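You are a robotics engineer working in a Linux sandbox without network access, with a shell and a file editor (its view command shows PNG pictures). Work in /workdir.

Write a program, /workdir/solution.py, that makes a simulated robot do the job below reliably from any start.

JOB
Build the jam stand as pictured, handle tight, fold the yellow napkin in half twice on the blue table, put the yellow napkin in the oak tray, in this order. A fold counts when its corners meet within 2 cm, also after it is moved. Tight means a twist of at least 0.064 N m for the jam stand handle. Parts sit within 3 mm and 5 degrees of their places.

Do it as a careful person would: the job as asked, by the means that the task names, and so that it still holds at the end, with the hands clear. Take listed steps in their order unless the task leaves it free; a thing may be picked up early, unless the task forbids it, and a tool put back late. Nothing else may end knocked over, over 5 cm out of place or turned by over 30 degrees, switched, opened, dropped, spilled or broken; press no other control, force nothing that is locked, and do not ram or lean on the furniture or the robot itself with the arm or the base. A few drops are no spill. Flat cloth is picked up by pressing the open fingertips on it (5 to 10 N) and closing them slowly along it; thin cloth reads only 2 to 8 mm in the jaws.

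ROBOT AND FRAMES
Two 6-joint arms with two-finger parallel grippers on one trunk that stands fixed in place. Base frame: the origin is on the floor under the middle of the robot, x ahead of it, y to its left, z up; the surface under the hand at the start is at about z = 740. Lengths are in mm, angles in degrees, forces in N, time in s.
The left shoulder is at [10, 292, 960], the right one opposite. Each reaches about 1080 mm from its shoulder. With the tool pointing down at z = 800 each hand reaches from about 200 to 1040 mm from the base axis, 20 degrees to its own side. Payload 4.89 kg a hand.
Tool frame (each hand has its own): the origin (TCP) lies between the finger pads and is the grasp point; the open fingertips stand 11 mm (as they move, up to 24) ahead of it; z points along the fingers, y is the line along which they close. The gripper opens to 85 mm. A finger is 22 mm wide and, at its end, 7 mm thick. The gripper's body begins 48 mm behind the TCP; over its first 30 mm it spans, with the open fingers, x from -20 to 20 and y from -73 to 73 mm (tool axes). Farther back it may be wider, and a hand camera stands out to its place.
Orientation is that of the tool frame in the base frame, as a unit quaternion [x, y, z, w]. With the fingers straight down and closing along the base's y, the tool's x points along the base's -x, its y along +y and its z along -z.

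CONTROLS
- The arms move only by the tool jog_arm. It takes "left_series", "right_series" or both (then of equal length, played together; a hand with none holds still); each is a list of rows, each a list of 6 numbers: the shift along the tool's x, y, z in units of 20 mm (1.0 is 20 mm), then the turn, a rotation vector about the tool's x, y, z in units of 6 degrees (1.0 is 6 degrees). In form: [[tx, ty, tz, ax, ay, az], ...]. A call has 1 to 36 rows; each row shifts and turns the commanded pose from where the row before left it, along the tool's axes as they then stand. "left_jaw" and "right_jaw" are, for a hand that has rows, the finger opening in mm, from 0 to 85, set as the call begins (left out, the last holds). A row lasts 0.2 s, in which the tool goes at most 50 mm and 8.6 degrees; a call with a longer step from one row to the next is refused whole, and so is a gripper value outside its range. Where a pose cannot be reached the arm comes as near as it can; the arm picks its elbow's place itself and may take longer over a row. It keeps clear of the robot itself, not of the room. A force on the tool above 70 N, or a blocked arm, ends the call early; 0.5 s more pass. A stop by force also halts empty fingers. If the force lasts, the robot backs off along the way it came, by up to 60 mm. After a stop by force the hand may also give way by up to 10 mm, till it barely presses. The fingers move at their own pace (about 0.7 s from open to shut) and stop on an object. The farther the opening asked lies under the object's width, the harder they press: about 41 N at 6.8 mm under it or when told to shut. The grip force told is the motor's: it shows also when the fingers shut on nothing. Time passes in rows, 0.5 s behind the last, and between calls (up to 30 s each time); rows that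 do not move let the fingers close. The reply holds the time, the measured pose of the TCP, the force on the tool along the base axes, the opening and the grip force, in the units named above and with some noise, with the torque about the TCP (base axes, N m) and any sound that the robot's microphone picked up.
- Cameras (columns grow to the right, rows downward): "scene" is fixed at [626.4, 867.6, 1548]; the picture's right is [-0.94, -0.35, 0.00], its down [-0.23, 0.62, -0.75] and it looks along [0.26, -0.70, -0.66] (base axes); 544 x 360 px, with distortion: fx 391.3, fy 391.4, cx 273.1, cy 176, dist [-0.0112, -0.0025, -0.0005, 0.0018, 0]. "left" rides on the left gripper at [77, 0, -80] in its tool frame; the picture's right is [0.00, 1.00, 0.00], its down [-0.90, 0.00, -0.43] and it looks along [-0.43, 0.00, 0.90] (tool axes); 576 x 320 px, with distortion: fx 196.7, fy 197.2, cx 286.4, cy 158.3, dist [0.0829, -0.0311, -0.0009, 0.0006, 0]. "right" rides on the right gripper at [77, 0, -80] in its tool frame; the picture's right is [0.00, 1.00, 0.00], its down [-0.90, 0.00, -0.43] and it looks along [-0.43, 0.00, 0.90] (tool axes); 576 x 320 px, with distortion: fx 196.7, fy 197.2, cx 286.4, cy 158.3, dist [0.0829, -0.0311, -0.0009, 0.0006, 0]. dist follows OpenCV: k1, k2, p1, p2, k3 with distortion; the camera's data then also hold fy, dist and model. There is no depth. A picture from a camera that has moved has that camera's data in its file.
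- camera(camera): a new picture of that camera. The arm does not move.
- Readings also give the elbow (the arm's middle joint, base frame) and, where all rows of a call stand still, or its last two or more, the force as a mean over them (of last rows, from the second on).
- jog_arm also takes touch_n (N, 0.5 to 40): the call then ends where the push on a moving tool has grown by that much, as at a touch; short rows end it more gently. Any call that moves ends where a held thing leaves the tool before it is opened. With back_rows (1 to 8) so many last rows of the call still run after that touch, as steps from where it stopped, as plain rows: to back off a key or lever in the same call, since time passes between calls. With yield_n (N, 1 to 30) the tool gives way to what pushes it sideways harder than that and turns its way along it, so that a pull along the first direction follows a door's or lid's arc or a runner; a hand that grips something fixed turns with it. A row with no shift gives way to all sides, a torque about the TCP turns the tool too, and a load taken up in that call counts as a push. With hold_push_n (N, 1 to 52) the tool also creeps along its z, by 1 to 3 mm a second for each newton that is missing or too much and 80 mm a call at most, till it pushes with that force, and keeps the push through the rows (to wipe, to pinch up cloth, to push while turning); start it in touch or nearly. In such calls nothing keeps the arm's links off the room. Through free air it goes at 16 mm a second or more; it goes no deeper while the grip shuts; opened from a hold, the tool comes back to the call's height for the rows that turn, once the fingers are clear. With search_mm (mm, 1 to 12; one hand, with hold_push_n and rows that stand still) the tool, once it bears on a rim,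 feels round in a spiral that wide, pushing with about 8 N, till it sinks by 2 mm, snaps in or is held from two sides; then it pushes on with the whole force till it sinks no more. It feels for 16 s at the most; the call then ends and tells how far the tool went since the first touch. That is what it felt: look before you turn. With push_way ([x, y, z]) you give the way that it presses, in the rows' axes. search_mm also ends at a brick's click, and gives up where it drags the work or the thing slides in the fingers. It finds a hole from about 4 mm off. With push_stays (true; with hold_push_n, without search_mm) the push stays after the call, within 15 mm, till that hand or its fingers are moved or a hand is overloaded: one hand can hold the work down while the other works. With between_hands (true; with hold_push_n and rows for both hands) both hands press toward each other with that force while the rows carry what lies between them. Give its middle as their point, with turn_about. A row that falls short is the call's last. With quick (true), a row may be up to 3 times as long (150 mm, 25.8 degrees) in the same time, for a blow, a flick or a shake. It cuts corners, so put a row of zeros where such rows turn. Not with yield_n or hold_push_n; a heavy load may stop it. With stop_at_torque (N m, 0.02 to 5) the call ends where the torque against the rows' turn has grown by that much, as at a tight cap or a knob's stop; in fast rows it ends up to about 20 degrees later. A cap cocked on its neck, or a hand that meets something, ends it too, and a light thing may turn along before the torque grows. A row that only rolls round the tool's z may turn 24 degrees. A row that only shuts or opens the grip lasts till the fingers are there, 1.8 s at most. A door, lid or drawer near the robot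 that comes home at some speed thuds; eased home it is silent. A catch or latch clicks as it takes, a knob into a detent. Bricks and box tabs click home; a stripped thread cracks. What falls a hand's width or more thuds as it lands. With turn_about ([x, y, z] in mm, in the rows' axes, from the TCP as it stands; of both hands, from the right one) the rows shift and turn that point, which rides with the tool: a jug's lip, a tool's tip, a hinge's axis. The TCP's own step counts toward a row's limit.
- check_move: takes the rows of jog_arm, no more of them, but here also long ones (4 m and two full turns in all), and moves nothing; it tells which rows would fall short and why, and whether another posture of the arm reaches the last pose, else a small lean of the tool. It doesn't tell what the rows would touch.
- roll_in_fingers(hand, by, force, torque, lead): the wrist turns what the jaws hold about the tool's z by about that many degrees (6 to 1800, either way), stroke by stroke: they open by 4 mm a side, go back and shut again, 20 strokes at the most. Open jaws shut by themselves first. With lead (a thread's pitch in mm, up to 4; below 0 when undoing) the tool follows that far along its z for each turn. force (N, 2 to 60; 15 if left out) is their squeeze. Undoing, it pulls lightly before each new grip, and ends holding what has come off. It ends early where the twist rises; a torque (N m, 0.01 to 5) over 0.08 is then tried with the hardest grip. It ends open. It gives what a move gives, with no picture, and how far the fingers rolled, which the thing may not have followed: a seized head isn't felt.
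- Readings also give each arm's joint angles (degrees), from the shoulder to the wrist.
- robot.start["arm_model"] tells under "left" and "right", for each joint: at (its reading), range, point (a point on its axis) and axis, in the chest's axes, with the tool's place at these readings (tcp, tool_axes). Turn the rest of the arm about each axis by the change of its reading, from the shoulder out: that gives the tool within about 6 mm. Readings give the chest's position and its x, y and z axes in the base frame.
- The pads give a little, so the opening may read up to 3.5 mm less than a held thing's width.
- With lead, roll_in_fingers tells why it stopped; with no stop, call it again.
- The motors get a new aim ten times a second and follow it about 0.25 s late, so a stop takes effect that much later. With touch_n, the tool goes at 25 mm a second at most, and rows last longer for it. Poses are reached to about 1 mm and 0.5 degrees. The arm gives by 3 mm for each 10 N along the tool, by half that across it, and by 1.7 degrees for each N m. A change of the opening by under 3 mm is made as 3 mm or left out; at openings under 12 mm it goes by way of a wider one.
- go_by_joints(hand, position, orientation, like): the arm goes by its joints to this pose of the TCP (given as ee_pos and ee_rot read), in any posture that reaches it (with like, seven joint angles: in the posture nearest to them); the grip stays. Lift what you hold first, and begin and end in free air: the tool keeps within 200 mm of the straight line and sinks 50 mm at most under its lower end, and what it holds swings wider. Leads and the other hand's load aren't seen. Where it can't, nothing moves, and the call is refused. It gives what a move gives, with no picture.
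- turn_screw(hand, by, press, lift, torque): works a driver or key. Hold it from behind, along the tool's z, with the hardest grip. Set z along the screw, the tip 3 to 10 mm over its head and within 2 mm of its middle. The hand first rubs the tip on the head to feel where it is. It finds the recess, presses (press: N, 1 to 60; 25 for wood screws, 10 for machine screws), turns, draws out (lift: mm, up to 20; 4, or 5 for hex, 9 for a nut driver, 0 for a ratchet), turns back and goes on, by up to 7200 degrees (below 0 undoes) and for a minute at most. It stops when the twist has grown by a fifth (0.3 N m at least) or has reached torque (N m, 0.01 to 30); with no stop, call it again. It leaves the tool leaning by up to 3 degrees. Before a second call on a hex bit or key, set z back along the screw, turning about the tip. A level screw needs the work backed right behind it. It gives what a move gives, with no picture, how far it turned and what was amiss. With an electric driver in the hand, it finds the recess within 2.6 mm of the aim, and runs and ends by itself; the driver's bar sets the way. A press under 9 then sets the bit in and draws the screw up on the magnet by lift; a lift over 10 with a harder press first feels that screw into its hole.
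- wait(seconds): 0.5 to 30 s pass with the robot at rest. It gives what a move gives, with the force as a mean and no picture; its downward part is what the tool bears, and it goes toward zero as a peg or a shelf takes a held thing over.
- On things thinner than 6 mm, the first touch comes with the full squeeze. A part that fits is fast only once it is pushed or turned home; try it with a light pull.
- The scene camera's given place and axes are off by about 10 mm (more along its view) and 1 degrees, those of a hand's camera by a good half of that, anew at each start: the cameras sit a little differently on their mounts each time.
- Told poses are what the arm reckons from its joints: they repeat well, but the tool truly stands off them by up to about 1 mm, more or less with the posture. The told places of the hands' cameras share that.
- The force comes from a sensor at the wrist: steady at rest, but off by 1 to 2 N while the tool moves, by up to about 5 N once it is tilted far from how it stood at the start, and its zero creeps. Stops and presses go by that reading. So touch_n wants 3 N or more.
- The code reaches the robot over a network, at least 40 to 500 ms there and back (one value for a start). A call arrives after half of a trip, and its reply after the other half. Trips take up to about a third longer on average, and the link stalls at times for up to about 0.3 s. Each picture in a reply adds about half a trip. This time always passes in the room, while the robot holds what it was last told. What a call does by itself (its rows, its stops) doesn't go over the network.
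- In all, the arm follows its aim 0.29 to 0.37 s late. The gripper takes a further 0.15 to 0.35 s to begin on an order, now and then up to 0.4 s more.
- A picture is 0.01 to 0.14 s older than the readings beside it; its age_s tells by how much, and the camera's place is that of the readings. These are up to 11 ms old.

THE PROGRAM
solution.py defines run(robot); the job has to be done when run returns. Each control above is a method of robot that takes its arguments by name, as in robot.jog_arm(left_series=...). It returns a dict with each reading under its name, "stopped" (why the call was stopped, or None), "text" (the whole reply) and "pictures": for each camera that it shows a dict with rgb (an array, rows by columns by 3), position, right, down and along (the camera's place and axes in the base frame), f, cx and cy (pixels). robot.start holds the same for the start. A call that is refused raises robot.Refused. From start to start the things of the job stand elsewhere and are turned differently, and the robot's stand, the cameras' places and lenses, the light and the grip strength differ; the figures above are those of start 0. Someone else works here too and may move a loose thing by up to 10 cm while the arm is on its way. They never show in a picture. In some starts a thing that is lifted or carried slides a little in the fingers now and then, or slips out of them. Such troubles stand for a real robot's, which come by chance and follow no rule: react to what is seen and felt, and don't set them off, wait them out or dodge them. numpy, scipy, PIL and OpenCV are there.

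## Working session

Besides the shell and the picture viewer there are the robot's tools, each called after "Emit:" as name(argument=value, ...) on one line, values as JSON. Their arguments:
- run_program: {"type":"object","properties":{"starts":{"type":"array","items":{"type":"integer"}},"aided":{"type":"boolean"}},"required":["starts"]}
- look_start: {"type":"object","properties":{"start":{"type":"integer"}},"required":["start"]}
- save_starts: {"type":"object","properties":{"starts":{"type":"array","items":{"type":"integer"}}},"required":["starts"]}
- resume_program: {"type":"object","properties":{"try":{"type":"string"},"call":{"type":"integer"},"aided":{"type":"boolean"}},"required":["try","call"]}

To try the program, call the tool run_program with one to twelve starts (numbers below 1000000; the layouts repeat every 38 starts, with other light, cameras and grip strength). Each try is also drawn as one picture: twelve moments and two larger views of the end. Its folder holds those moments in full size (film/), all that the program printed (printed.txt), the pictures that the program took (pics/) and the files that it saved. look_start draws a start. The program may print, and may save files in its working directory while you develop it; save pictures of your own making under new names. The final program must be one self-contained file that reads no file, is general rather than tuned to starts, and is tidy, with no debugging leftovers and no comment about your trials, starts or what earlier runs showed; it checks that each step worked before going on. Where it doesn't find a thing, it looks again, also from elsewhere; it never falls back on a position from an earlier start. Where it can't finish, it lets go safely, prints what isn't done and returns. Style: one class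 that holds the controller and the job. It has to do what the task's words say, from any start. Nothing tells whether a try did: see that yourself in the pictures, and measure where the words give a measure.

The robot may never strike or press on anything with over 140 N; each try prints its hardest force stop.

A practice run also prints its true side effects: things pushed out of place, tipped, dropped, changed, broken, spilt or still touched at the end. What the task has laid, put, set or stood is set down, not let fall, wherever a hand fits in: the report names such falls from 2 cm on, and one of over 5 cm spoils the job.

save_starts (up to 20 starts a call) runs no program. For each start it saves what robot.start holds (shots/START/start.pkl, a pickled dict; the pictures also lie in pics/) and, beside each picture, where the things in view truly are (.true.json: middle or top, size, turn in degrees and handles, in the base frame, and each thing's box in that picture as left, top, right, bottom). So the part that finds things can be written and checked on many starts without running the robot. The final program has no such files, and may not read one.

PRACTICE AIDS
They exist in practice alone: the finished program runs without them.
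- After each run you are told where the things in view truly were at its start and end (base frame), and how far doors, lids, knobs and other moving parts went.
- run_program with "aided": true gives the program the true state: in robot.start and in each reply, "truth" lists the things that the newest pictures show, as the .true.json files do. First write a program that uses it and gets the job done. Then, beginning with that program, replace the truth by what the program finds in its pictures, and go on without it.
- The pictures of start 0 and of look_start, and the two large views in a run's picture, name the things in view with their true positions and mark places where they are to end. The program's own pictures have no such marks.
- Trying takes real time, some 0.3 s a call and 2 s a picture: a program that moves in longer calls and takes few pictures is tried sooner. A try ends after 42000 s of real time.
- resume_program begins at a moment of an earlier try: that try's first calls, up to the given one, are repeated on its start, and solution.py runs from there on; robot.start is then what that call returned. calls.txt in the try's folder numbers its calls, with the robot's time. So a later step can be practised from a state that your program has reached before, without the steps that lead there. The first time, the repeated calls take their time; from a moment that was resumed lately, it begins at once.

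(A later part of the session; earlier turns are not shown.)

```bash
    def build_stand(self):
        self.calibrate('right')
        self.persist(self.stand_handle)
        self.persist(self.tighten_handle)
        for name, side in POTS.items():
            self.persist(self.fit_round, name, side, RECESS_FLOOR, BASE_TOP - RECESS_FLOOR)
        for side in POTS.values():
            self.persist(self.fit_round, 'lid', side, RECESS_FLOOR + POT_HEIGHT - LID_PLUG, LID_PLUG)
        for side in (1, -1):
            self.persist(self.fit_spoon, side)
        self.survey()

E
cat > src/f_napkin.py <<'E'
    # ---- The napkin ----

    def find_table_edge(self, views):
        """The x of the table's near edge, from the views that were taken above the table."""
        points = self.grid((600, self.napkin.centre[1]), 150, TABLE, 0.5)[:, ::20]
        edges = []
        for view in views:
            blue, seen = self.sample(view, view.colours['table'], points)
            rise = gaussian_filter1d(blue, 4, axis=0, order=1)
            found = [points[i, j, 0] for j, i in enumerate(rise[:450].argmax(0))
                     if seen[max(i - 12, 0):i + 12, j].all() and rise[i, j] > 0.05]
            if len(found) > 8 and view.eye[0] > np.median(found) + 10:
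                edges.append(np.median(found))
        if not edges:
            raise self.Hitch('the edge of the table is not found')
        return np.median(edges)

    def look_at_napkin(self, hand, centre, z=TABLE + 2):
        """The folded napkin, seen from above; from a second place too if it is not all in sight."""
        views = []
        for shift in ((10, 0, 190), (60, 40 * SIDE[hand], 230)):
            self.go(hand, np.r_[centre[:2], TABLE] + shift, ry(10) @ DOWN, jaw=85)
            views.append(self.look(hand))
            napkin = self.cloth(views, centre, z)
            if napkin is not None and napkin.whole:
                break
        if napkin is None:
            raise self.Hitch('the napkin is not found')
        return napkin

    def sides_at_edge(self, napkin):
        """The y of the napkin's right and left side where it crosses the edge of the table."""
        near = napkin.points[abs(napkin.points[:, 0] - self.table_edge - 16) < 10, 1]
        if len(near) < 200:
            raise self.Hitch('the napkin does not reach the edge of the table')
        low, high = np.percentile(near, [2, 98])
        return low - (high - low) / 48, high + (high - low) / 48

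    def pinch_up(self, points, turns):
        """Pinches flat cloth with each hand."""
        hands = HANDS
        for force in (8, 10, 13):
            self.move({hand: [self.by_tips(points[hand] + height * UP, turns[hand], 30) for height in (25, 3)]
                       for hand in hands}, jaw=30, step=30)
            self.stay(hands, rows=4, hold_push_n=force)
            self.stay(hands, jaw=0, rows=4, hold_push_n=force)
            self.move({hand: [self.by_tips(points[hand] + 15 * UP, turns[hand])] for hand in hands}, jaw=0, step=8)
            hands = [hand for hand in hands if self.width(hand) < 0.8]
            if not hands:
                return
        raise self.Hitch('the napkin can not be pinched up')

    def take_at_edge(self, y, R, least):
        """Shuts the left hand, from below and above, on all the layers that hang over the table's edge."""
        rim = self.table_edge - 4 - 11 * abs(R[0, 0])
        upper = R[:, 1] * np.sign(R[2, 1]) * 31
        for inward in (0, 2, 4):
            way = ((rim - 56, 18), (rim - 41, -23), (rim + inward, -23), (rim + inward, -14))
            self.move({'left': [self.by_tips(np.array([x, y, TABLE + z]) + upper, R, 62) for x, z in way]}, jaw=62, step=30)
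            self.go('left', *self.by_tips((rim + inward, y, TABLE + 3), R), jaw=0, step=4)
            self.stay(['left'], rows=1)
            if self.width('left') >= least:
                return
            self.stay(['left'], jaw=30)
        raise self.Hitch('the corners of the napkin are not all in the jaws')

    def fold_once(self):
        """Lifts the napkin by its middle line and lays it down doubled, its corners just over the table's edge."""
        views = self.calibrate('left')
        self.napkin = self.cloth(views, self.aim['left'][0])
        self.table_edge = self.find_table_edge(views)
        turns = {hand: rz(-SIDE[hand] * 90) @ DOWN for hand in HANDS}
        for _ in range(3):
            napkin = self.napkin
            half, length = napkin.size[1] / 2 - INSET, napkin.size[0] / 2

            def both(x, y, z, yaw=0, tilt=0):
                return {hand: self.by_tips((x, y, TABLE + z) + SIDE[hand] * half * rz(yaw)[:, 1], rz(yaw) @ ry(tilt) @ turns[hand])
                        for hand in HANDS}

            over = both(*napkin.centre[:2], 190, napkin.yaw)
            self.move({hand: [over[hand]] for hand in HANDS}, jaw=85)
            self.napkin = self.cloth([self.look(hand) for hand in HANDS], napkin.centre)
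            if self.napkin is None:
                raise self.Hitch('the napkin is not found')
            if apart(self.napkin.centre, napkin.centre) < 8:
                break
        (x, y, _), yaw, edge = napkin.centre, napkin.yaw, self.table_edge
        self.pinch_up({hand: np.array([x, y, TABLE + 1]) + SIDE[hand] * half * rz(yaw)[:, 1] for hand in HANDS},
                      {hand: rz(yaw) @ turns[hand] for hand in HANDS})
        crest = edge - OVERHANG + length - INSET
        for way, step in (([(x, y, length + 10, yaw), (edge - 30, y, length + 10)], 25),
                          ([(edge - 30, y, length - 81), (edge + 20, y, length - 96, 0, 7), (edge + 85, y, 44, 0, 20),
                            (crest, y, 9, 0, 25)], 15)):
            self.move({hand: [both(*stop)[hand] for stop in way] for hand in HANDS}, step=step)
            if min(map(self.width, HANDS)) < 0.8:
                raise self.Hitch('the napkin has slipped out')
        self.stay(['left'], jaw=25)
        p, R = self.aim['left']
        self.move({'left': [(p - 25 * R[:, 2] + 10 * UP, R), (p + 90 * UP, R)]}, step=30)
        self.napkin = self.look_at_napkin('left', (edge + 80, y + 60))
        return np.array([crest, y - half]), half, length

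    def fold_again(self, crest, half):
        """Turns the right half over onto the left: the left hand leads its corners, the right hand its crease."""
        right, left = self.sides_at_edge(self.napkin)
        start, span = right + INSET, left - right - 2 * INSET - 2
        level, upright = ry(-70) @ rz(-90) @ DOWN, rz(90) @ DOWN
        self.move({'left': [((640, right + 280, 880), ry(-30) @ rz(-60) @ DOWN), ((560, right + 210, 830), ry(-60) @ rz(-90) @ DOWN)]}, jaw=62)
        self.take_at_edge(start, level, 0.8)
        ways = {hand: [] for hand in HANDS}
        for k in range(1, 17):
            angle = 180 * k / 16
            done = k / 32 + (1 - np.cos(np.radians(angle))) / 4
            z = TABLE + min(200 * np.sqrt(done * (1 - done)) if done < 0.5 else 100, 0.6 * (1 - done) * span)
            ways['left'].append(self.by_tips((self.table_edge - 4, start + span * done, z + 3 + 11 * done), level @ rz(-angle)))
            ways['right'].append(self.by_tips(np.r_[crest + (-10 * min(1, k / 3), (2 * half - 2) * done), z + 9],
                                              spin((1, -1, 0), 12 * done) @ ry(25 * max(0, 1 - k / 5)) @ rz(-angle) @ upright))
        self.move(ways, step=20)
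        for hand, opening, way in (('left', 14, ((-35, 0, 0), (-50, 0, 60))), ('right', 22, ((0, 0, 30), (-40, -60, 100)))):
            self.stay([hand], jaw=opening)
            self.move({hand: [(self.aim[hand][0] + shift, None) for shift in way]}, step=15)
        self.napkin = self.look_at_napkin('right', (self.table_edge + 80, left - 110))

    def find_tray(self):
        for y in (330, 450, 200):
            self.go('left', (760, y, 1020), DOWN, jaw=85)
            found = self.search(self.look('left'), 'tray', (860, y + 40), 220)
            if found:
                return found[0]
        raise self.Hitch('the tray is not found')

    def lay_in_tray(self, tray):
        """Takes all four corners together, draws the napkin over the rim and lays it out in the tray."""
        y = self.sides_at_edge(self.napkin)[1] - 2 - INSET
        R = self.aim['left'][1]
        self.move({'left': [((530, y, 820), R)], 'right': [((640, -150, 980), DOWN)]}, jaw=50)
        self.take_at_edge(y, R, 2.3)
        corner, way_in = shifted(tray, (66, 66, 5))[:3], rz(45 + tray[3])[:, 0]
        lean = next((lean for lean in range(0, 45, 2)
                     if self.reaches('left', corner + 32 * UP, ry(-lean) @ rz(tray[3]) @ DOWN, 38)), 45)
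        R, raised, start = ry(-lean) @ rz(tray[3]) @ DOWN, ry(-45) @ rz(90) @ DOWN, np.array([self.table_edge - 30, y, TABLE])
        self.move({'left': [self.by_tips(start + (0, 15, 30), raised), self.by_tips(start + (0, 60, 70), rz(-30) @ raised)]
                   + [self.by_tips(corner - back * way_in + height * UP, R) for back, height in ((170, 66), (90, 30), (0, 8))]}, step=15)
        self.go('left', *self.by_tips(corner + 11 * UP, R, 14), jaw=14)
        self.stay(['left'], rows=2)
        self.move({'left': [self.by_tips(corner + shift - 30 * R[:, 2], R, 20) for shift in (11 * UP + 8 * way_in, 90 * UP)]}, step=15)
        self.napkin = self.look_at_napkin('left', tray[:2] - (30 + 3 * lean, 0), TABLE + 8)

E
cat > src/g_run.py <<'E'
    # ---- The whole job ----

    def do(self):
        self.build_stand()
        self.move({'right': self.park('right')})
        tray = self.find_tray()
        crest, half, length = self.fold_once()
        self.fold_again(crest, half)
        self.lay_in_tray(tray)
        self.move({hand: self.park(hand) for hand in HANDS})

E
cat > src/z_end.py <<'E'

def run(robot):
    Job(robot).do()
E
python3 - <<'E'
f='/workdir/src/a_head.py'; s=open(f).read()
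s=s.replace("import Rotation\n","import Rotation, Slerp\n").replace('''

class Job:''','''# The napkin is gripped this far inside its hem; its corners hang this far over the table's edge.
INSET, OVERHANG = 16, 17


class Job:''')
open(f,'w').write(s)
E
```

```text
(no output)
```

```bash
cd /workdir; ls; wc -l src/*.py; cat src/a_head.py src/b_vision.py
```

```text
__pycache__
dev
pics
runs
shots
solution.py
src
start0
view
  127 src/a_head.py
  254 src/b_vision.py
  137 src/c_move.py
   84 src/d_find.py
  247 src/e_stand.py
  149 src/f_napkin.py
   11 src/g_run.py
    3 src/z_end.py
 1012 total
"""Builds the jam stand, folds the napkin in half twice and lays it in the tray.

Lengths are in mm, angles in degrees, forces in N. The place of a thing is [x, y, z, yaw],
with z at its foot. The pose of a hand is (position of the TCP, rotation matrix).
"""
from types import SimpleNamespace

import cv2
import numpy as np
from scipy.ndimage import gaussian_filter1d
from scipy.optimize import least_squares
from scipy.spatial.transform import Rotation, Slerp

TABLE = 740.0
UP = np.array([0.0, 0.0, 1.0])
DOWN = np.diag([-1.0, 1.0, -1.0])
HANDS = ('left', 'right')
SIDE = {'left': 1, 'right': -1}


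def spin(axis, angle):
    return Rotation.from_rotvec(unit(axis) * angle, degrees=True).as_matrix()


def rx(angle):
    return spin((1, 0, 0), angle)


def ry(angle):
    return spin((0, 1, 0), angle)


def rz(angle):
    return spin((0, 0, 1), angle)


def unit(vector):
    return np.asarray(vector, float) / np.linalg.norm(vector, axis=-1, keepdims=True)


def apart(a, b):
    """Level distance between two points or places."""
    return np.hypot(a[0] - b[0], a[1] - b[1])


def wrap(angle, period):
    return (angle + period / 2) % period - period / 2


def shifted(place, offset):
    """The place that lies at an offset in the axes of another one."""
    return np.r_[place[:3] + rz(place[3]) @ offset, place[3]]


def solid(*levels, straight=(0, 0)):
    """Corners of a convex body from (height, radius) levels, round or with straight sides."""
    return np.array([rz(90 * quarter + angle)[:, 0] * radius + (x * straight[0] / 2, y * straight[1] / 2, height)
                     for height, radius in levels
                     for quarter, (x, y) in enumerate(((1, 1), (-1, 1), (-1, -1), (1, -1)))
                     for angle in range(0, 91, 10)])


def shape(bodies, colour, level, period=0, bright=None):
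    """A thing to look for: its convex bodies, its colour, the height of its widest part, its
    symmetry in yaw and, if its outline is better seen on a bright face, the bodies of that face."""
    return SimpleNamespace(bodies=bodies, colour=colour, level=level, period=period, bright=bright)


def laid(bodies, slope, height):
    """A long thing lying along x with its middle at the origin and its foot toward -x."""
    return [(body - LONG / 2 * UP) @ ry(90 - slope).T + height * UP for body in bodies]


# Parts of the stand. The base is long in y, the spoon block in x.
BASE_TOP, RECESS_FLOOR, HOLE_FLOOR, STUD, THREAD = 22, 13, 6, 9, 3
RECESS_AT, HOLE_AT, BLOCK_HOLE_AT = 53, 32, 26
POT_HEIGHT, LID_PLUG, LONG = 60, 6, 116
POTS = {'marmalade': 1, 'raspberry': -1}
HANDLE = [solid((0, 8), (11, 8), (18, 5)), solid((18, 5), (93, 5)), solid((93, 5), (99, 14), (112, 14), (116, 9))]
SPOON = [solid((0, 4.5), (3, 6), (62, 6), (84, 4.5)),
         solid(*[(99 - 17 * np.cos(a), 12 * np.sin(a)) for a in np.linspace(0, np.pi, 9)]) * (0.35, 1, 1)]
POT = [solid((0, 28), (POT_HEIGHT, 28))]
JAM = [solid((44, 24))]
LID = [solid((LID_PLUG, 28), (9, 28)), solid((0, 9), (27, 9), (29, 6))]
RESTING = {'handle': (3.4, 11.3), 'spoon': (0, 6)}
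SHAPES = {
    'base': shape([solid((2, 45), (4, 47), (19, 47), (BASE_TOP, 45), straight=(0, 92))], 'walnut', 22, 180),
    'block': shape([solid((0, 1), (22, 1), straight=(98, 38))], 'ash', 22, 180),
    'marmalade': shape(POT, 'marmalade', 44, bright=JAM),
    'raspberry': shape(POT, 'raspberry', 44, bright=JAM),
    'lid': shape(LID, 'beech', 9, bright=LID),
    'handle': shape(HANDLE, 'steel', 112),
    'spoon': shape(SPOON, 'beech', 99, 180, bright=SPOON),
    'lying handle': shape(laid(HANDLE, *RESTING['handle']), 'steel', 11, 360),
    'lying spoon': shape(laid(SPOON, *RESTING['spoon']), 'beech', 6, 360),
    'tray': shape([solid((0, 18), (35, 22), straight=(216, 216))], 'oak', 35, 90),
}

# How standing parts are taken: height of the grip, opening before it, width in the jaws.
GRIPS = {'marmalade': (57, 72, 56), 'raspberry': (57, 72, 56), 'lid': (39, 35, 17.6), 'spoon': (106, 40, 23.7)}
# Tries round a seat that a part has missed.
POKES = [(0, 0)] + [(r * np.cos(a), r * np.sin(a)) for r, count in ((1.4, 6), (2.8, 10))
                    for a in np.linspace(0, 2 * np.pi, count, endpoint=False)]
# The napkin is gripped this far inside its hem; its corners hang this far over the table's edge.
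INSET, OVERHANG = 16, 17


class Job:
    """The controller of both arms and the job that they do."""

    class Hitch(Exception):
        """A step did not go as it should."""

    def __init__(self, robot):
        self.robot = robot
        self.reply = robot.start
        self.aim = {hand: self.pose(hand) for hand in HANDS}
        self.idle_force = {hand: self.force(hand) for hand in HANDS}
        self.mounting = {hand: np.zeros(6) for hand in HANDS}
        self.blue = {}
        self.due = {'base': 1, 'block': 1, 'lying handle': 1, 'marmalade': 1, 'raspberry': 1, 'lid': 2, 'lying spoon': 0}
        self.loose = {name: [] for name in self.due}
        self.riders = {'base': [], 'block': [('spoon', (side * BLOCK_HOLE_AT, 0, HOLE_FLOOR)) for side in (-1, 1)]}
        self.held = None
        self.napkin = None
        self.table_edge = None

    # ---- Seeing ----

    def look(self, hand):
        return self.make_view(hand, self.robot.camera(camera=hand)['pictures'][hand])

    def make_view(self, hand, picture):
        """A picture with its camera, the pixels not hidden by the fingers and its colour classes."""
        view = SimpleNamespace(
            rgb=picture['rgb'].astype(np.float32), lens=picture['dist'],
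            focal=np.array([picture['f'], picture['fy']]), centre=np.array([picture['cx'], picture['cy']]),
            told=(np.array(picture['position']), np.array([picture[k] for k in ('right', 'down', 'along')]).T))
        self.mount(view, self.mounting[hand])
        p, R = self.pose(hand)
        half, tip = self.width(hand) / 2, self.tip(self.width(hand))
        links = ([(14, half - 3, tip + 4), (14, half + 12, tip + 4), (16, half - 4, tip - 45), (16, half + 22, tip - 45)],
                 [(18, half - 4, tip - 38), (18, half + 26, tip - 30), (22, 0, -52), (22, half + 42, -42)])
        view.free = ~self.cover(view, [p + np.array([(e * x, s * y, z) for x, y, z in link for e in (1, -1)]) @ R.T
                                       for link in links for s in (1, -1)])
        self.classify(hand, view)
        return view

    def classify(self, hand, view):
        """Sorts the pixels by their colour against that of the blue table."""
        logs = np.log(cv2.GaussianBlur(view.rgb, (0, 0), 0.7) + 8)
        tones = np.dstack([logs[..., 0] - logs[..., 2], logs[..., 0] - logs[..., 1], logs.mean(2)])
        if hand not in self.blue:
            found, seen = self.sample(view, tones, self.grid(view.eye, 450, TABLE, 8))
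            found = found[seen & (found[..., 0] > -0.7)]
            self.blue[hand] = np.median(found[found[:, 0] < np.percentile(found[:, 0], 8) + 0.12], 0)
        blue = self.blue[hand]
        warm, red, light = np.moveaxis(tones - blue, 2, 0)
        r, b = (view.rgb[..., 0] + 8) * np.float32(np.exp(-blue[0])), view.rgb[..., 2] + 8
        view.tint, view.glow = np.tanh(np.log(r / b) / 0.6), (r - b) / np.float32(np.exp(blue[2]))
        view.colours = {name: mask.astype(np.float32) for name, mask in {
            'table': abs(warm) < 0.25,
            'steel': (warm > 0.1) & (warm < 0.36) & (light > -0.6),
            'walnut': (warm > 0.4) & (warm < 1) & (red > 0.52 * warm) & (red < 0.8 * warm) & (light < -0.1),
            'marmalade': ((warm > 1.2) & (red > 0.55) & (red < 0.62 * warm)
                          | (warm > 0.5) & (red > 0.55 * warm) & (red < 0.8 * warm) & (light > 0.05)),
            'raspberry': (warm > 0.3) & (red > 0.82 * warm),
            'beech': (warm > 0.62) & (warm < 1.02) & (abs(red - 0.46 * warm) < 0.045),
            'ash': (warm > 0.42) & (warm < 0.95) & (abs(red - 0.47 * warm) < 0.045),
            'oak': (warm > 0.88) & (warm < 1.3) & (abs(red - 0.435 * warm) < 0.055),
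            'yellow': (warm > 1.3) & (red < 0.55),
            'cloth': (warm > 0.33) & (red < 0.16 + 0.2 * warm) & (light > -0.6)}.items()}

    @staticmethod
    def mount(view, error):
        """Places the camera of a view, given the shift and turn by which it is off its told place."""
        view.eye = view.told[0] + view.told[1] @ error[:3]
        view.axes = view.told[1] @ Rotation.from_rotvec(error[3:], degrees=True).as_matrix()

    @staticmethod
    def project(view, points):
        """Pixels of points in the base frame; far outside the picture where they can't be in it."""
        local = (points - view.eye) @ view.axes
        x, y = np.moveaxis(local[..., :2] / np.maximum(local[..., 2:], 1), -1, 0)
        k1, k2, p1, p2, k3 = view.lens
        r = np.minimum(x * x + y * y, 2.8)
        gain = 1 + r * (k1 + r * (k2 + r * k3))
        bent = np.stack([x * gain + 2 * p1 * x * y + p2 * (r + 2 * x * x),
                         y * gain + 2 * p2 * x * y + p1 * (r + 2 * y * y)], -1)
        return np.clip(bent * view.focal + view.centre, -9999, 9999).astype(np.float32)

    def cover(self, view, bodies):
        """The pixels that convex bodies cover."""
        mask = np.zeros(view.rgb.shape[:2], np.uint8)
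        for body in bodies:
            cv2.fillConvexPoly(mask, cv2.convexHull(np.int32(self.project(view, body) * 8)), 1, shift=3)
        return mask > 0

    def sample(self, view, image, points, free=None):
        """Values of an image at a table of points, and which of these are in sight."""
        pixels = self.project(view, points)
        free = view.free if free is None else free
        return (cv2.remap(image, pixels, None, cv2.INTER_LINEAR, borderMode=cv2.BORDER_REPLICATE),
                cv2.remap(np.uint8(free), pixels, None, cv2.INTER_NEAREST) > 0)

    @staticmethod
    def grid(centre, half, z, step):
        steps = np.arange(-half, half + step / 2, step)
        x, y = np.meshgrid(centre[0] + steps, centre[1] + steps, indexing='ij')
        return np.dstack([x, y, np.full_like(x, z)])

    @staticmethod
    def placed(bodies, place):
        return [body @ rz(place[3]).T + place[:3] for body in bodies]

    def outline(self, view, bodies):
        """Points all round the silhouettes of convex bodies, with their outward normals."""
        points, normals = [], []
        for body in bodies:
            local = (body - view.eye) @ view.axes
            flat = np.float32(local[:, :2] / local[:, 2:] * view.focal)
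            hull = cv2.convexHull(flat, returnPoints=False)[:, 0]
            hull = np.r_[hull, hull[0]]
            run = np.r_[0, np.cumsum(np.linalg.norm(np.diff(flat[hull], axis=0), axis=1))]
            stops = np.arange(1, run[-1], max(2, run[-1] / 200))
            before, at, after = (np.transpose([np.interp(stops + d, run, c) for c in body[hull].T]) for d in (-1, 0, 1))
            normal = unit(np.cross(after - before, at - view.eye))
            points.append(at)
            normals.append(normal * np.sign(((at - body.mean(0)) * normal).sum(1))[:, None])
        return np.vstack(points), np.vstack(normals)

    def fit(self, view, name, guess, hidden=(), play=(20, 20, 0, 20), reach=7):
        """Moves a shape onto the edges in a view.

        hidden: bodies that may stand in front of it. play: how far each number of the guess may be off.
        Returns the place, the share of the outline that is in sight, and the share of that on an edge.
        """
        kind, place, grow = SHAPES[name], np.array(guess, float), 0.0
        free = view.free & (cv2.dilate(np.uint8(self.cover(view, hidden)), np.ones((5, 5), np.uint8)) == 0)
        image = view.glow if kind.bright else view.tint
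        stiff = 4 / np.maximum(np.r_[np.multiply(play, (1, 1, 1, kind.period > 0)), 1], 1e-3) ** 2
        for span in (reach, reach / 2 + 1, 3, 2.5):
            bodies = self.placed(kind.bright or kind.bodies, place)
            if ((np.vstack(bodies) - view.eye) @ view.axes[:, 2]).min() < 20:
                return place, 0.0, 0.0
            points, normals = self.outline(view, bodies)
            pixel = np.linalg.norm(points - view.eye, axis=1).mean() / view.focal[0]
            margin, count = 10, int(4 * span / pixel) + 1
            offsets = np.arange(-count - margin, count + margin + 1) * pixel / 4 + grow
            values, seen = self.sample(view, image, points[:, None] + offsets[:, None] * normals[:, None], free)
            outer = self.sample(view, image, (points + 2 * pixel * normals)[None], ~self.cover(view, bodies))[1][0]
            inner = ~outer & self.sample(view, image, points[None], np.ones_like(free))[1][0]
            seen = seen.all(1) & outer
            sight = seen.sum() / max((~inner).sum(), 1)
            if seen.sum() < 12:
                return place, 0.0, 0.0
            fall = -gaussian_filter1d(values[seen], 3, axis=1, order=1)[:, margin:-margin]
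            best, sharp = fall.argmax(1), fall.max(1)
            real = (best > 0) & (best < 2 * count) & (sharp > max(0.25 * np.median(sharp), 0.006))
            if real.sum() < 10:
                return place, sight, 0.0
            off, normals, arms = offsets[margin + best[real]], normals[seen][real], points[seen][real] - place[:3]
            rates = np.c_[normals, np.radians(np.cross(arms, normals)[:, 2]), np.ones(len(off))]
            weights = np.ones(len(off))
            for k in range(8):
                change = np.linalg.solve(rates.T * weights @ rates + np.diag(stiff),
                                         rates.T * weights @ off - stiff * np.r_[place - guess, 0])
                miss = off - rates @ change
                weights = 1 / (1 + (miss / max(0.4 * pixel, span / 2 ** k)) ** 2)
            place, grow = place + change[:4], np.clip(change[4], -2, 2)
        return place, sight, (abs(miss + change[4] - grow) < max(0.8, 0.8 * pixel)).sum() / seen.sum()

    def candidates(self, view, name, centre, reach, z=TABLE):
        """Rough places, with scores, where a patch of a thing's colour has its form."""
        kind = SHAPES[name]
        bodies = kind.bright or kind.bodies
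        size = np.linalg.norm(np.vstack(bodies)[:, :2], axis=1).max()
        step = max(2.0, size / 40)
        half = int((size + 12) / step) + 1
        points = self.grid(centre, reach + size, z + kind.level, step)
        own, seen = self.sample(view, view.colours[kind.colour], points)
        seen = np.float32(seen)
        rim = cv2.getStructuringElement(cv2.MORPH_ELLIPSE, (2 * int(max(10 / step, 3)) + 1,) * 2)
        yaws, scores = np.arange(0, max(kind.period, 1), 6), []

        def share(kernel):
            total, count = (cv2.filter2D(image, -1, kernel / kernel.sum(), borderType=cv2.BORDER_CONSTANT)
                            for image in (own * seen, seen))
            return total / np.maximum(count, 0.7)

        for yaw in yaws:
            inside = np.zeros((2 * half + 1,) * 2, np.uint8)
            for body in self.placed(bodies, np.array([0, 0, 0, yaw])):
                cv2.fillConvexPoly(inside, cv2.convexHull(np.int32((body[:, 1::-1] / step + half) * 8)), 1, shift=3)
            scores.append(share(inside) - share(cv2.dilate(inside, rim) - inside))
        score, turn, found = np.max(scores, 0), yaws[np.argmax(scores, 0)], []
        score[abs(points[..., :2] - centre[:2]).max(2) > reach] = 0
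        while score.max() > 0.3 and len(found) < 4:
            at = np.unravel_index(score.argmax(), score.shape)
            found.append((np.r_[points[at], turn[at]] - [0, 0, kind.level, 0], score[at]))
            score[np.linalg.norm(points - points[at], axis=2) < min(1.5 * size, 60)] = 0
        return found

    def from_above(self, views, colour, points):
        """For points on a level, the share of the views that see a colour there, and how many see them."""
        votes, count = np.zeros((2,) + points.shape[:2])
        for view in views:
            values, seen = self.sample(view, view.colours[colour], points)
            seen &= np.linalg.norm(points - view.eye, axis=2) < 2.2 * (view.eye[2] - points[..., 2])
            votes += values * seen
            count += seen
        return votes / np.maximum(count, 1), count

    def cloth(self, views, centre, z=TABLE + 2):
        """The napkin as it lies: the points that it covers, the rectangle round them, and whether it is all in sight."""
        points = self.grid(centre, 420, z, 1.5)
        share, count = self.from_above(views, 'cloth', points)
        mask = np.uint8((share > 0.5) & (points[..., 0] > (self.table_edge or 0)))
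        mask = cv2.morphologyEx(mask, cv2.MORPH_CLOSE, np.ones((3, 3), np.uint8))
        labels = cv2.connectedComponents(cv2.morphologyEx(mask, cv2.MORPH_OPEN, np.ones((5, 5), np.uint8)))[1]
        yellow = np.bincount(labels.ravel(), (self.from_above(views, 'yellow', points)[0] * (labels > 0)).ravel())
        if yellow.max() < 300:
            return None
        mask = labels == yellow.argmax()
        border = (cv2.dilate(np.uint8(mask), np.ones((5, 5), np.uint8)) > 0) & ~mask
        covered = points[mask][:, :2]
        yaw = wrap(cv2.minAreaRect(np.float32(covered))[2], 90)
        low, high = np.percentile(covered @ rz(yaw)[:2, :2], [0.5, 99.5], axis=0)
        return SimpleNamespace(points=covered, centre=rz(yaw) @ np.r_[(low + high) / 2, z], yaw=yaw,
                               size=(high - low) / 0.99, whole=(count[border] > 0).mean() > 0.97)

    def sightings(self, views, centre, z, search):
        """Directions, in each camera's axes, toward patches of the napkin's check that three views or more show."""
        points, half, tops, rows = self.grid(centre, 220, z, 1.0), 20, [], []
        for view in views:
            top, seen = self.sample(view, np.log((view.rgb[..., 2] + 20) / (view.rgb[..., 0] + 20)), points)
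            rays = points - view.eye
            seen &= (rays @ view.axes[:, 2]) * np.linalg.norm(rays, axis=2) / -rays[..., 2] < 520
            tops.append((cv2.GaussianBlur(top, (0, 0), 1.5), seen))
        for i, j in np.mgrid[33:408:24, 33:408:24].reshape(2, -1).T:
            wide = np.s_[i - half - search:i + half + search + 1, j - half - search:j + half + search + 1]
            showing = [k for k, (_, seen) in enumerate(tops) if seen[wide].all()]
            if len(showing) < 3:
                continue
            patch, row = tops[showing[0]][0][i - half:i + half + 1, j - half:j + half + 1], np.zeros((len(views), 3))
            if patch.std() < 0.08:
                continue
            for k in showing:
                score = cv2.matchTemplate(tops[k][0][wide], patch, cv2.TM_CCOEFF_NORMED)
                a, b = np.unravel_index(score.argmax(), score.shape)
                if score[a, b] > 0.8 and min(a, b) > 0 and max(a, b) < 2 * search:
                    fine = [(c[0] - c[2]) / (2 * (c[0] - 2 * c[1] + c[2])) for c in (score[a - 1:a + 2, b], score[a, b - 1:b + 2])]
                    row[k] = unit((points[i, j] + np.r_[np.add((a, b), fine) - search, 0] - views[k].eye) @ views[k].axes)
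            if row.any(1).sum() >= 3:
                rows.append(row)
        return np.array(rows)

    def solve_mounting(self, views, centre):
        """The camera's error at which the sightings of all views meet, or None if they don't."""
        def misses(error):
            for view in views:
                self.mount(view, error)
            eyes = np.array([view.eye for view in views])
            rays = np.einsum('kab,nkb->nka', np.array([view.axes for view in views]), sightings)
            across = (np.eye(3) - rays[..., None] * rays[..., None, :]) * used[..., None, None]
            meet = np.linalg.solve(across.sum(1), np.einsum('nkab,kb->na', across, eyes)[..., None])[..., 0]
            return np.einsum('nkab,nkb->nka', across, meet[:, None] - eyes)[used], np.median(meet[:, 2])

        error, z = np.zeros(6), TABLE + 1
        for view in views:
            self.mount(view, error)
        for search in (13, 5, 3):
            sightings = self.sightings(views, centre, z, search)
            if len(sightings) < 15:
                return None
            used = sightings.any(2)
            error = least_squares(lambda e: np.r_[misses(e)[0].ravel(), e / [6, 6, 6, 0.6, 0.6, 0.6]],
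                                  error, loss='soft_l1', f_scale=0.5).x
            miss, z = misses(error)
        return error if np.median(np.linalg.norm(miss, axis=1)) < 0.4 and abs(z - TABLE) < 5 else None
```

```bash
cd /workdir; cat src/c_move.py src/d_find.py
```

```text
    # ---- Moving ----

    def pose(self, hand):
        return np.array(self.reply[hand + '_ee_pos']), Rotation.from_quat(self.reply[hand + '_ee_rot']).as_matrix()

    def width(self, hand):
        return self.reply[hand + '_width']

    def force(self, hand):
        return np.array(self.reply[hand + '_force'])

    @staticmethod
    def tip(opening):
        """How far the fingertips stand ahead of the TCP."""
        return np.interp(opening, [0, 20, 40, 60, 85], [24.5, 24, 22.5, 19, 11])

    def by_tips(self, point, R, opening=0):
        """The pose that puts the middle between the fingertips at a point."""
        return np.asarray(point, float) - self.tip(opening) * R[:, 2], R

    def send(self, control, hands, **arguments):
        """Calls a control and notes the poses from which the next rows start."""
        try:
            self.reply = control(**arguments)
        except self.robot.Refused as refusal:
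            raise self.Hitch(str(refusal))
        pressing = self.reply['stopped'] or 'touch_n' in arguments or 'hold_push_n' in arguments
        for hand in hands:
            p, R = self.pose(hand)
            if not pressing:
                self.idle_force[hand] = self.force(hand)
            self.aim[hand] = p - R @ ((self.force(hand) - self.idle_force[hand]) @ R * [0.15, 0.15, 0.3]), R

    def jog(self, rows, jaw, **options):
        """Plays rows. Tells whether a touch that was asked for ended them; any other stop is a hitch."""
        for hand in rows:
            if jaw is not None:
                options[hand + '_jaw'] = jaw
        for first in range(0, max(map(len, rows.values())), 36):
            series = {hand + '_series': rows[hand][first:first + 36] for hand in rows}
            self.send(self.robot.jog_arm, rows, **series, **options)
            stop = self.reply['stopped']
            if stop and 'touch_n' in options and 'changed by as much' in stop:
                return True
            if stop:
                raise self.Hitch(stop)
        return False

    def move(self, ways, jaw=None, step=40.0, **options):
        """Moves hands together along straight lines through their lists of poses."""
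        rows, now = {hand: [] for hand in ways}, dict(self.aim)
        for poses in zip(*ways.values()):
            legs = {}
            for hand, (p, R) in zip(ways, poses):
                start, S = now[hand]
                now[hand] = np.asarray(p, float), S if R is None else R
                legs[hand] = S, now[hand][0] - start, Rotation.from_matrix(S.T @ now[hand][1]).as_rotvec(degrees=True)
            count = int(max(max(np.linalg.norm(shift) / step, np.linalg.norm(turn) / 8) for _, shift, turn in legs.values())) + 1
            for hand, (S, shift, turn) in legs.items():
                for k in range(count):
                    R = S @ Rotation.from_rotvec(turn * k / count, degrees=True).as_matrix()
                    rows[hand].append((np.r_[shift @ R / 20, turn / 6] / count).tolist())
        if self.jog({hand: rows[hand] + [[0.0] * 6] for hand in ways}, jaw, **options):
            return True
        for hand in ways:
            p, R = self.pose(hand)
            if np.linalg.norm(p - now[hand][0]) > 10 or Rotation.from_matrix(R.T @ now[hand][1]).magnitude() > 0.1:
                raise self.Hitch(f'the {hand} hand did not get to its aim')
        return False

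    def go(self, hand, p, R=None, **options):
        return self.move({hand: [(p, R)]}, **options)

    def stay(self, hands, jaw=None, rows=3, **options):
        self.jog({hand: [[0.0] * 6] * rows for hand in hands}, jaw, **options)

    def reaches(self, hand, p, R, bend=15):
        """Whether an arm can take a pose with its elbow still bent."""
        model, joints = self.robot.start['arm_model'][hand], [0, 1, 3, 4, 5, 6]
        chest = np.array(self.robot.start['chest axes']).T
        p, R = (p - np.array(self.robot.start['chest position'])) @ chest, chest.T @ R
        home = np.array(model['at'])[joints]
        angles = home.copy()
        for _ in range(60):
            turn, shift, points, axes = np.eye(3), np.zeros(3), [], []
            for k, angle in zip(joints, angles - home):
                point, joint = np.array(model['point'][k]), spin(model['axis'][k], angle)
                points.append(turn @ point + shift)
                axes.append(turn @ unit(model['axis'][k]))
                turn, shift = turn @ joint, shift + turn @ (point - joint @ point)
            tcp, tool = turn @ model['tcp'] + shift, turn @ np.array(model['tool_axes']).T
            error = np.r_[(p - tcp) / 200, Rotation.from_matrix(R @ tool.T).as_rotvec()]
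            if abs(error).max() < 2e-3:
                return angles[2] > bend
            rates = np.vstack([np.cross(axes, tcp - points).T / 200, np.transpose(axes)])
            change = rates.T @ np.linalg.solve(rates @ rates.T + 1e-3 * np.eye(6), error)
            angles += np.degrees(change * min(1, 0.4 / abs(change).max()))
            angles[2] = max(angles[2], 2)
        return False

    def room(self, poses, opening, but=None):
        """The least gap between the hand, with what it holds, and the things on the table."""
        half = opening / 2
        balls = [(0, side * y, z, radius) for side in (1, -1) for y, z, radius in
                 ((half + 2, self.tip(opening) - 9, 10), (half + 9, -8, 12), (half + 12, -30, 15), (half / 2 + 32, -55, 20))]
        balls = np.array(balls + [(0, 0, -68, 20), (0, 0, -115, 40), (0, 0, -190, 45), (80, 0, -95, 30)])
        if self.held:
            corners = np.vstack(self.held_bodies(np.zeros(3), np.eye(3)))[::3]
            balls = np.vstack([balls, np.c_[corners, np.zeros(len(corners))]])
        posts = [(0, 0, 0, 0)]
        for name, place in self.things():
            if but is None or apart(place, but) > 8:
                for body in SHAPES[name].bodies:
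                    low, high = body.min(0), body.max(0)
                    radius = (high - low)[:2].min() / 2
                    posts += [np.r_[shifted(place, np.r_[at, high[2]])[:3], radius]
                              for at in np.linspace(low[:2] + radius, high[:2] - radius, 5)]
        posts = np.array(posts)
        gaps = np.array([p + balls[:, :3] @ R.T for p, R in poses])[:, :, None] - posts[:, :3]
        aside = np.maximum(np.linalg.norm(gaps[..., :2], axis=3) - posts[:, 3], 0)
        return (np.hypot(aside, np.maximum(gaps[..., 2], 0)) - balls[:, 3, None]).min()

    def travel(self, p, R, jaw=None):
        """Takes the right hand up, across and down to a pose, as high as it takes to pass everything."""
        start, S = self.aim['right']
        yaws = [np.degrees(np.arctan2(-Q[0, 1], Q[1, 1])) for Q in (S, R)]
        turns = [S, rz(np.mean(yaws)) @ DOWN, R] if abs(yaws[0] - yaws[1]) > 140 else [S, R]
        blend, shares = Slerp(np.linspace(0, 1, len(turns)), Rotation.from_matrix(turns)), np.linspace(0, 1, 25)
        for z in np.arange(min(start[2], p[2], 1000), 1020, 12):
            ends = [np.r_[q[:2], max(q[2], z)] for q in (start, p)]
            if self.room(zip(np.linspace(*ends, 25), blend(shares).as_matrix()), max(self.width('right'), jaw or 0)) > 16:
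                break
        self.move({'right': list(zip(np.linspace(*ends, len(turns)), turns)) + [(p, R)]}, jaw, 30 if self.held else 40)

    def park(self, hand):
        return [(np.array([580, SIDE[hand] * 330, 1040]), DOWN)]

    # ---- Knowing where things are ----

    def calibrate(self, hand):
        """Finds how a hand's camera truly sits, from six views of the napkin's check."""
        side, other = SIDE[hand], HANDS[hand == 'left']
        self.move({other: self.park(other), hand: [((740, side * 60, 1000), DOWN)]}, jaw=85)
        for _ in range(3):
            views = [self.look(hand)]
            napkin = self.cloth(views, (830, 0))
            if napkin is None:
                self.go(hand, self.aim[hand][0] + (0, side * 150, 0))
                continue
            for offset, yaw, pitch in (((-115, 30, 120), 0, -25), ((-45, 70, 130), 75, -10), ((-85, 90, 180), 75, 15),
                                       ((-105, 50, 120), 0, 15), ((-75, 10, 140), -75, 25)):
                self.go(hand, napkin.centre + np.multiply(offset, (1, side, 1)), rz(-side * yaw) @ ry(pitch) @ DOWN)
                views.append(self.look(hand))
            self.go(hand, napkin.centre + (-95, side * 60, 260), DOWN)
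            error = self.solve_mounting(views, napkin.centre)
            if error is not None:
                self.mounting[hand] = error
                return views
        raise self.Hitch(f'the {hand} camera could not be calibrated on the napkin')

    def things(self):
        """Names and places of all parts that are known to stand or lie on the table."""
        return [thing for name, places in self.loose.items() for place in places
                for thing in [(name, place)] + self.riding(name, place)]

    def riding(self, name, place):
        return [(rider, shifted(place, offset)) for rider, offset in self.riders.get(name, ())]

    def held_bodies(self, p, R):
        return [p + (self.held.foot + body @ self.held.axes.T) @ R.T for body in SHAPES[self.held.name].bodies]

    def refine(self, view, name, guess, **options):
        """Fits a thing in a view, minding whatever may stand in front of it."""
        level = guess[2] + SHAPES[name].level
        others = [(other, place) for other, places in self.loose.items() if other != name for place in places]
        others += [rider for other, place in others + [(name, guess)] for rider in self.riding(other, place)]
        hidden = [body for other, place in others if other != name or apart(place, guess) > 12
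                  for body in self.placed(SHAPES[other].bodies, place) if body[:, 2].max() > level + 8]
        if self.held:
            hidden += self.held_bodies(*self.pose('right'))
        fits = [self.fit(view, name, guess + (0, 0, 0, turn), hidden, **options) for turn in (0, 180)[:1 + name.startswith('lying')]]
        place, sight, match = max(fits, key=lambda found: found[2])
        place[3] = wrap(place[3], SHAPES[name].period or 360)
        return place, sight, match

    def search(self, view, name, centre, reach):
        """Places of the things of a kind that a view shows clearly, the clearest first."""
        found = []
        for guess, score in self.candidates(view, name, np.asarray(centre), reach):
            place, sight, match = self.refine(view, name, guess)
            loaded = name == 'base' and self.riders['base']
            if sight > 0.5 and match > 0.6 and score * match > (0.25 if loaded else 0.45):
                found.append((score * match, place))
        return [place for _, place in sorted(found, key=lambda pair: -pair[0])]

    def survey(self):
        """Looks over the parts, from one place after another, until each is found where it now is."""
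        for x, y in ((760, -300), (880, -400), (720, -450), (870, -220), (680, -180), (780, -60)):
            self.travel(np.array([x, y, 1000.0]), DOWN, jaw=85)
            view = self.look('right')
            for name, places in self.loose.items():
                fits = [(old,) + self.refine(view, name, old) for old in places]
                places[:] = [old if sight < 0.5 else new for old, new, sight, match in fits if sight < 0.5 or match > 0.55]
            for name, places in self.loose.items():
                if len(places) < self.due[name]:
                    for place in self.search(view, name, (x + 60, y), 290):
                        if len(places) < self.due[name] and all(other != name or apart(place, at) > 35 for other, at in self.things()):
                            places.append(place)
            missing = [name for name, places in self.loose.items() if len(places) < self.due[name]]
            if not missing:
                return view
        raise self.Hitch('not found: ' + ', '.join(missing))

    def confirm(self, name, index=0):
        """Takes a close look at a loose thing just before acting on it."""
        place, sight, match = self.refine(self.look('right'), name, self.loose[name][index])
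        if sight < 0.15 or match < 0.5:
            raise self.Hitch(f'the {name} is no longer where it was')
        self.loose[name][index] = place
        return place
```

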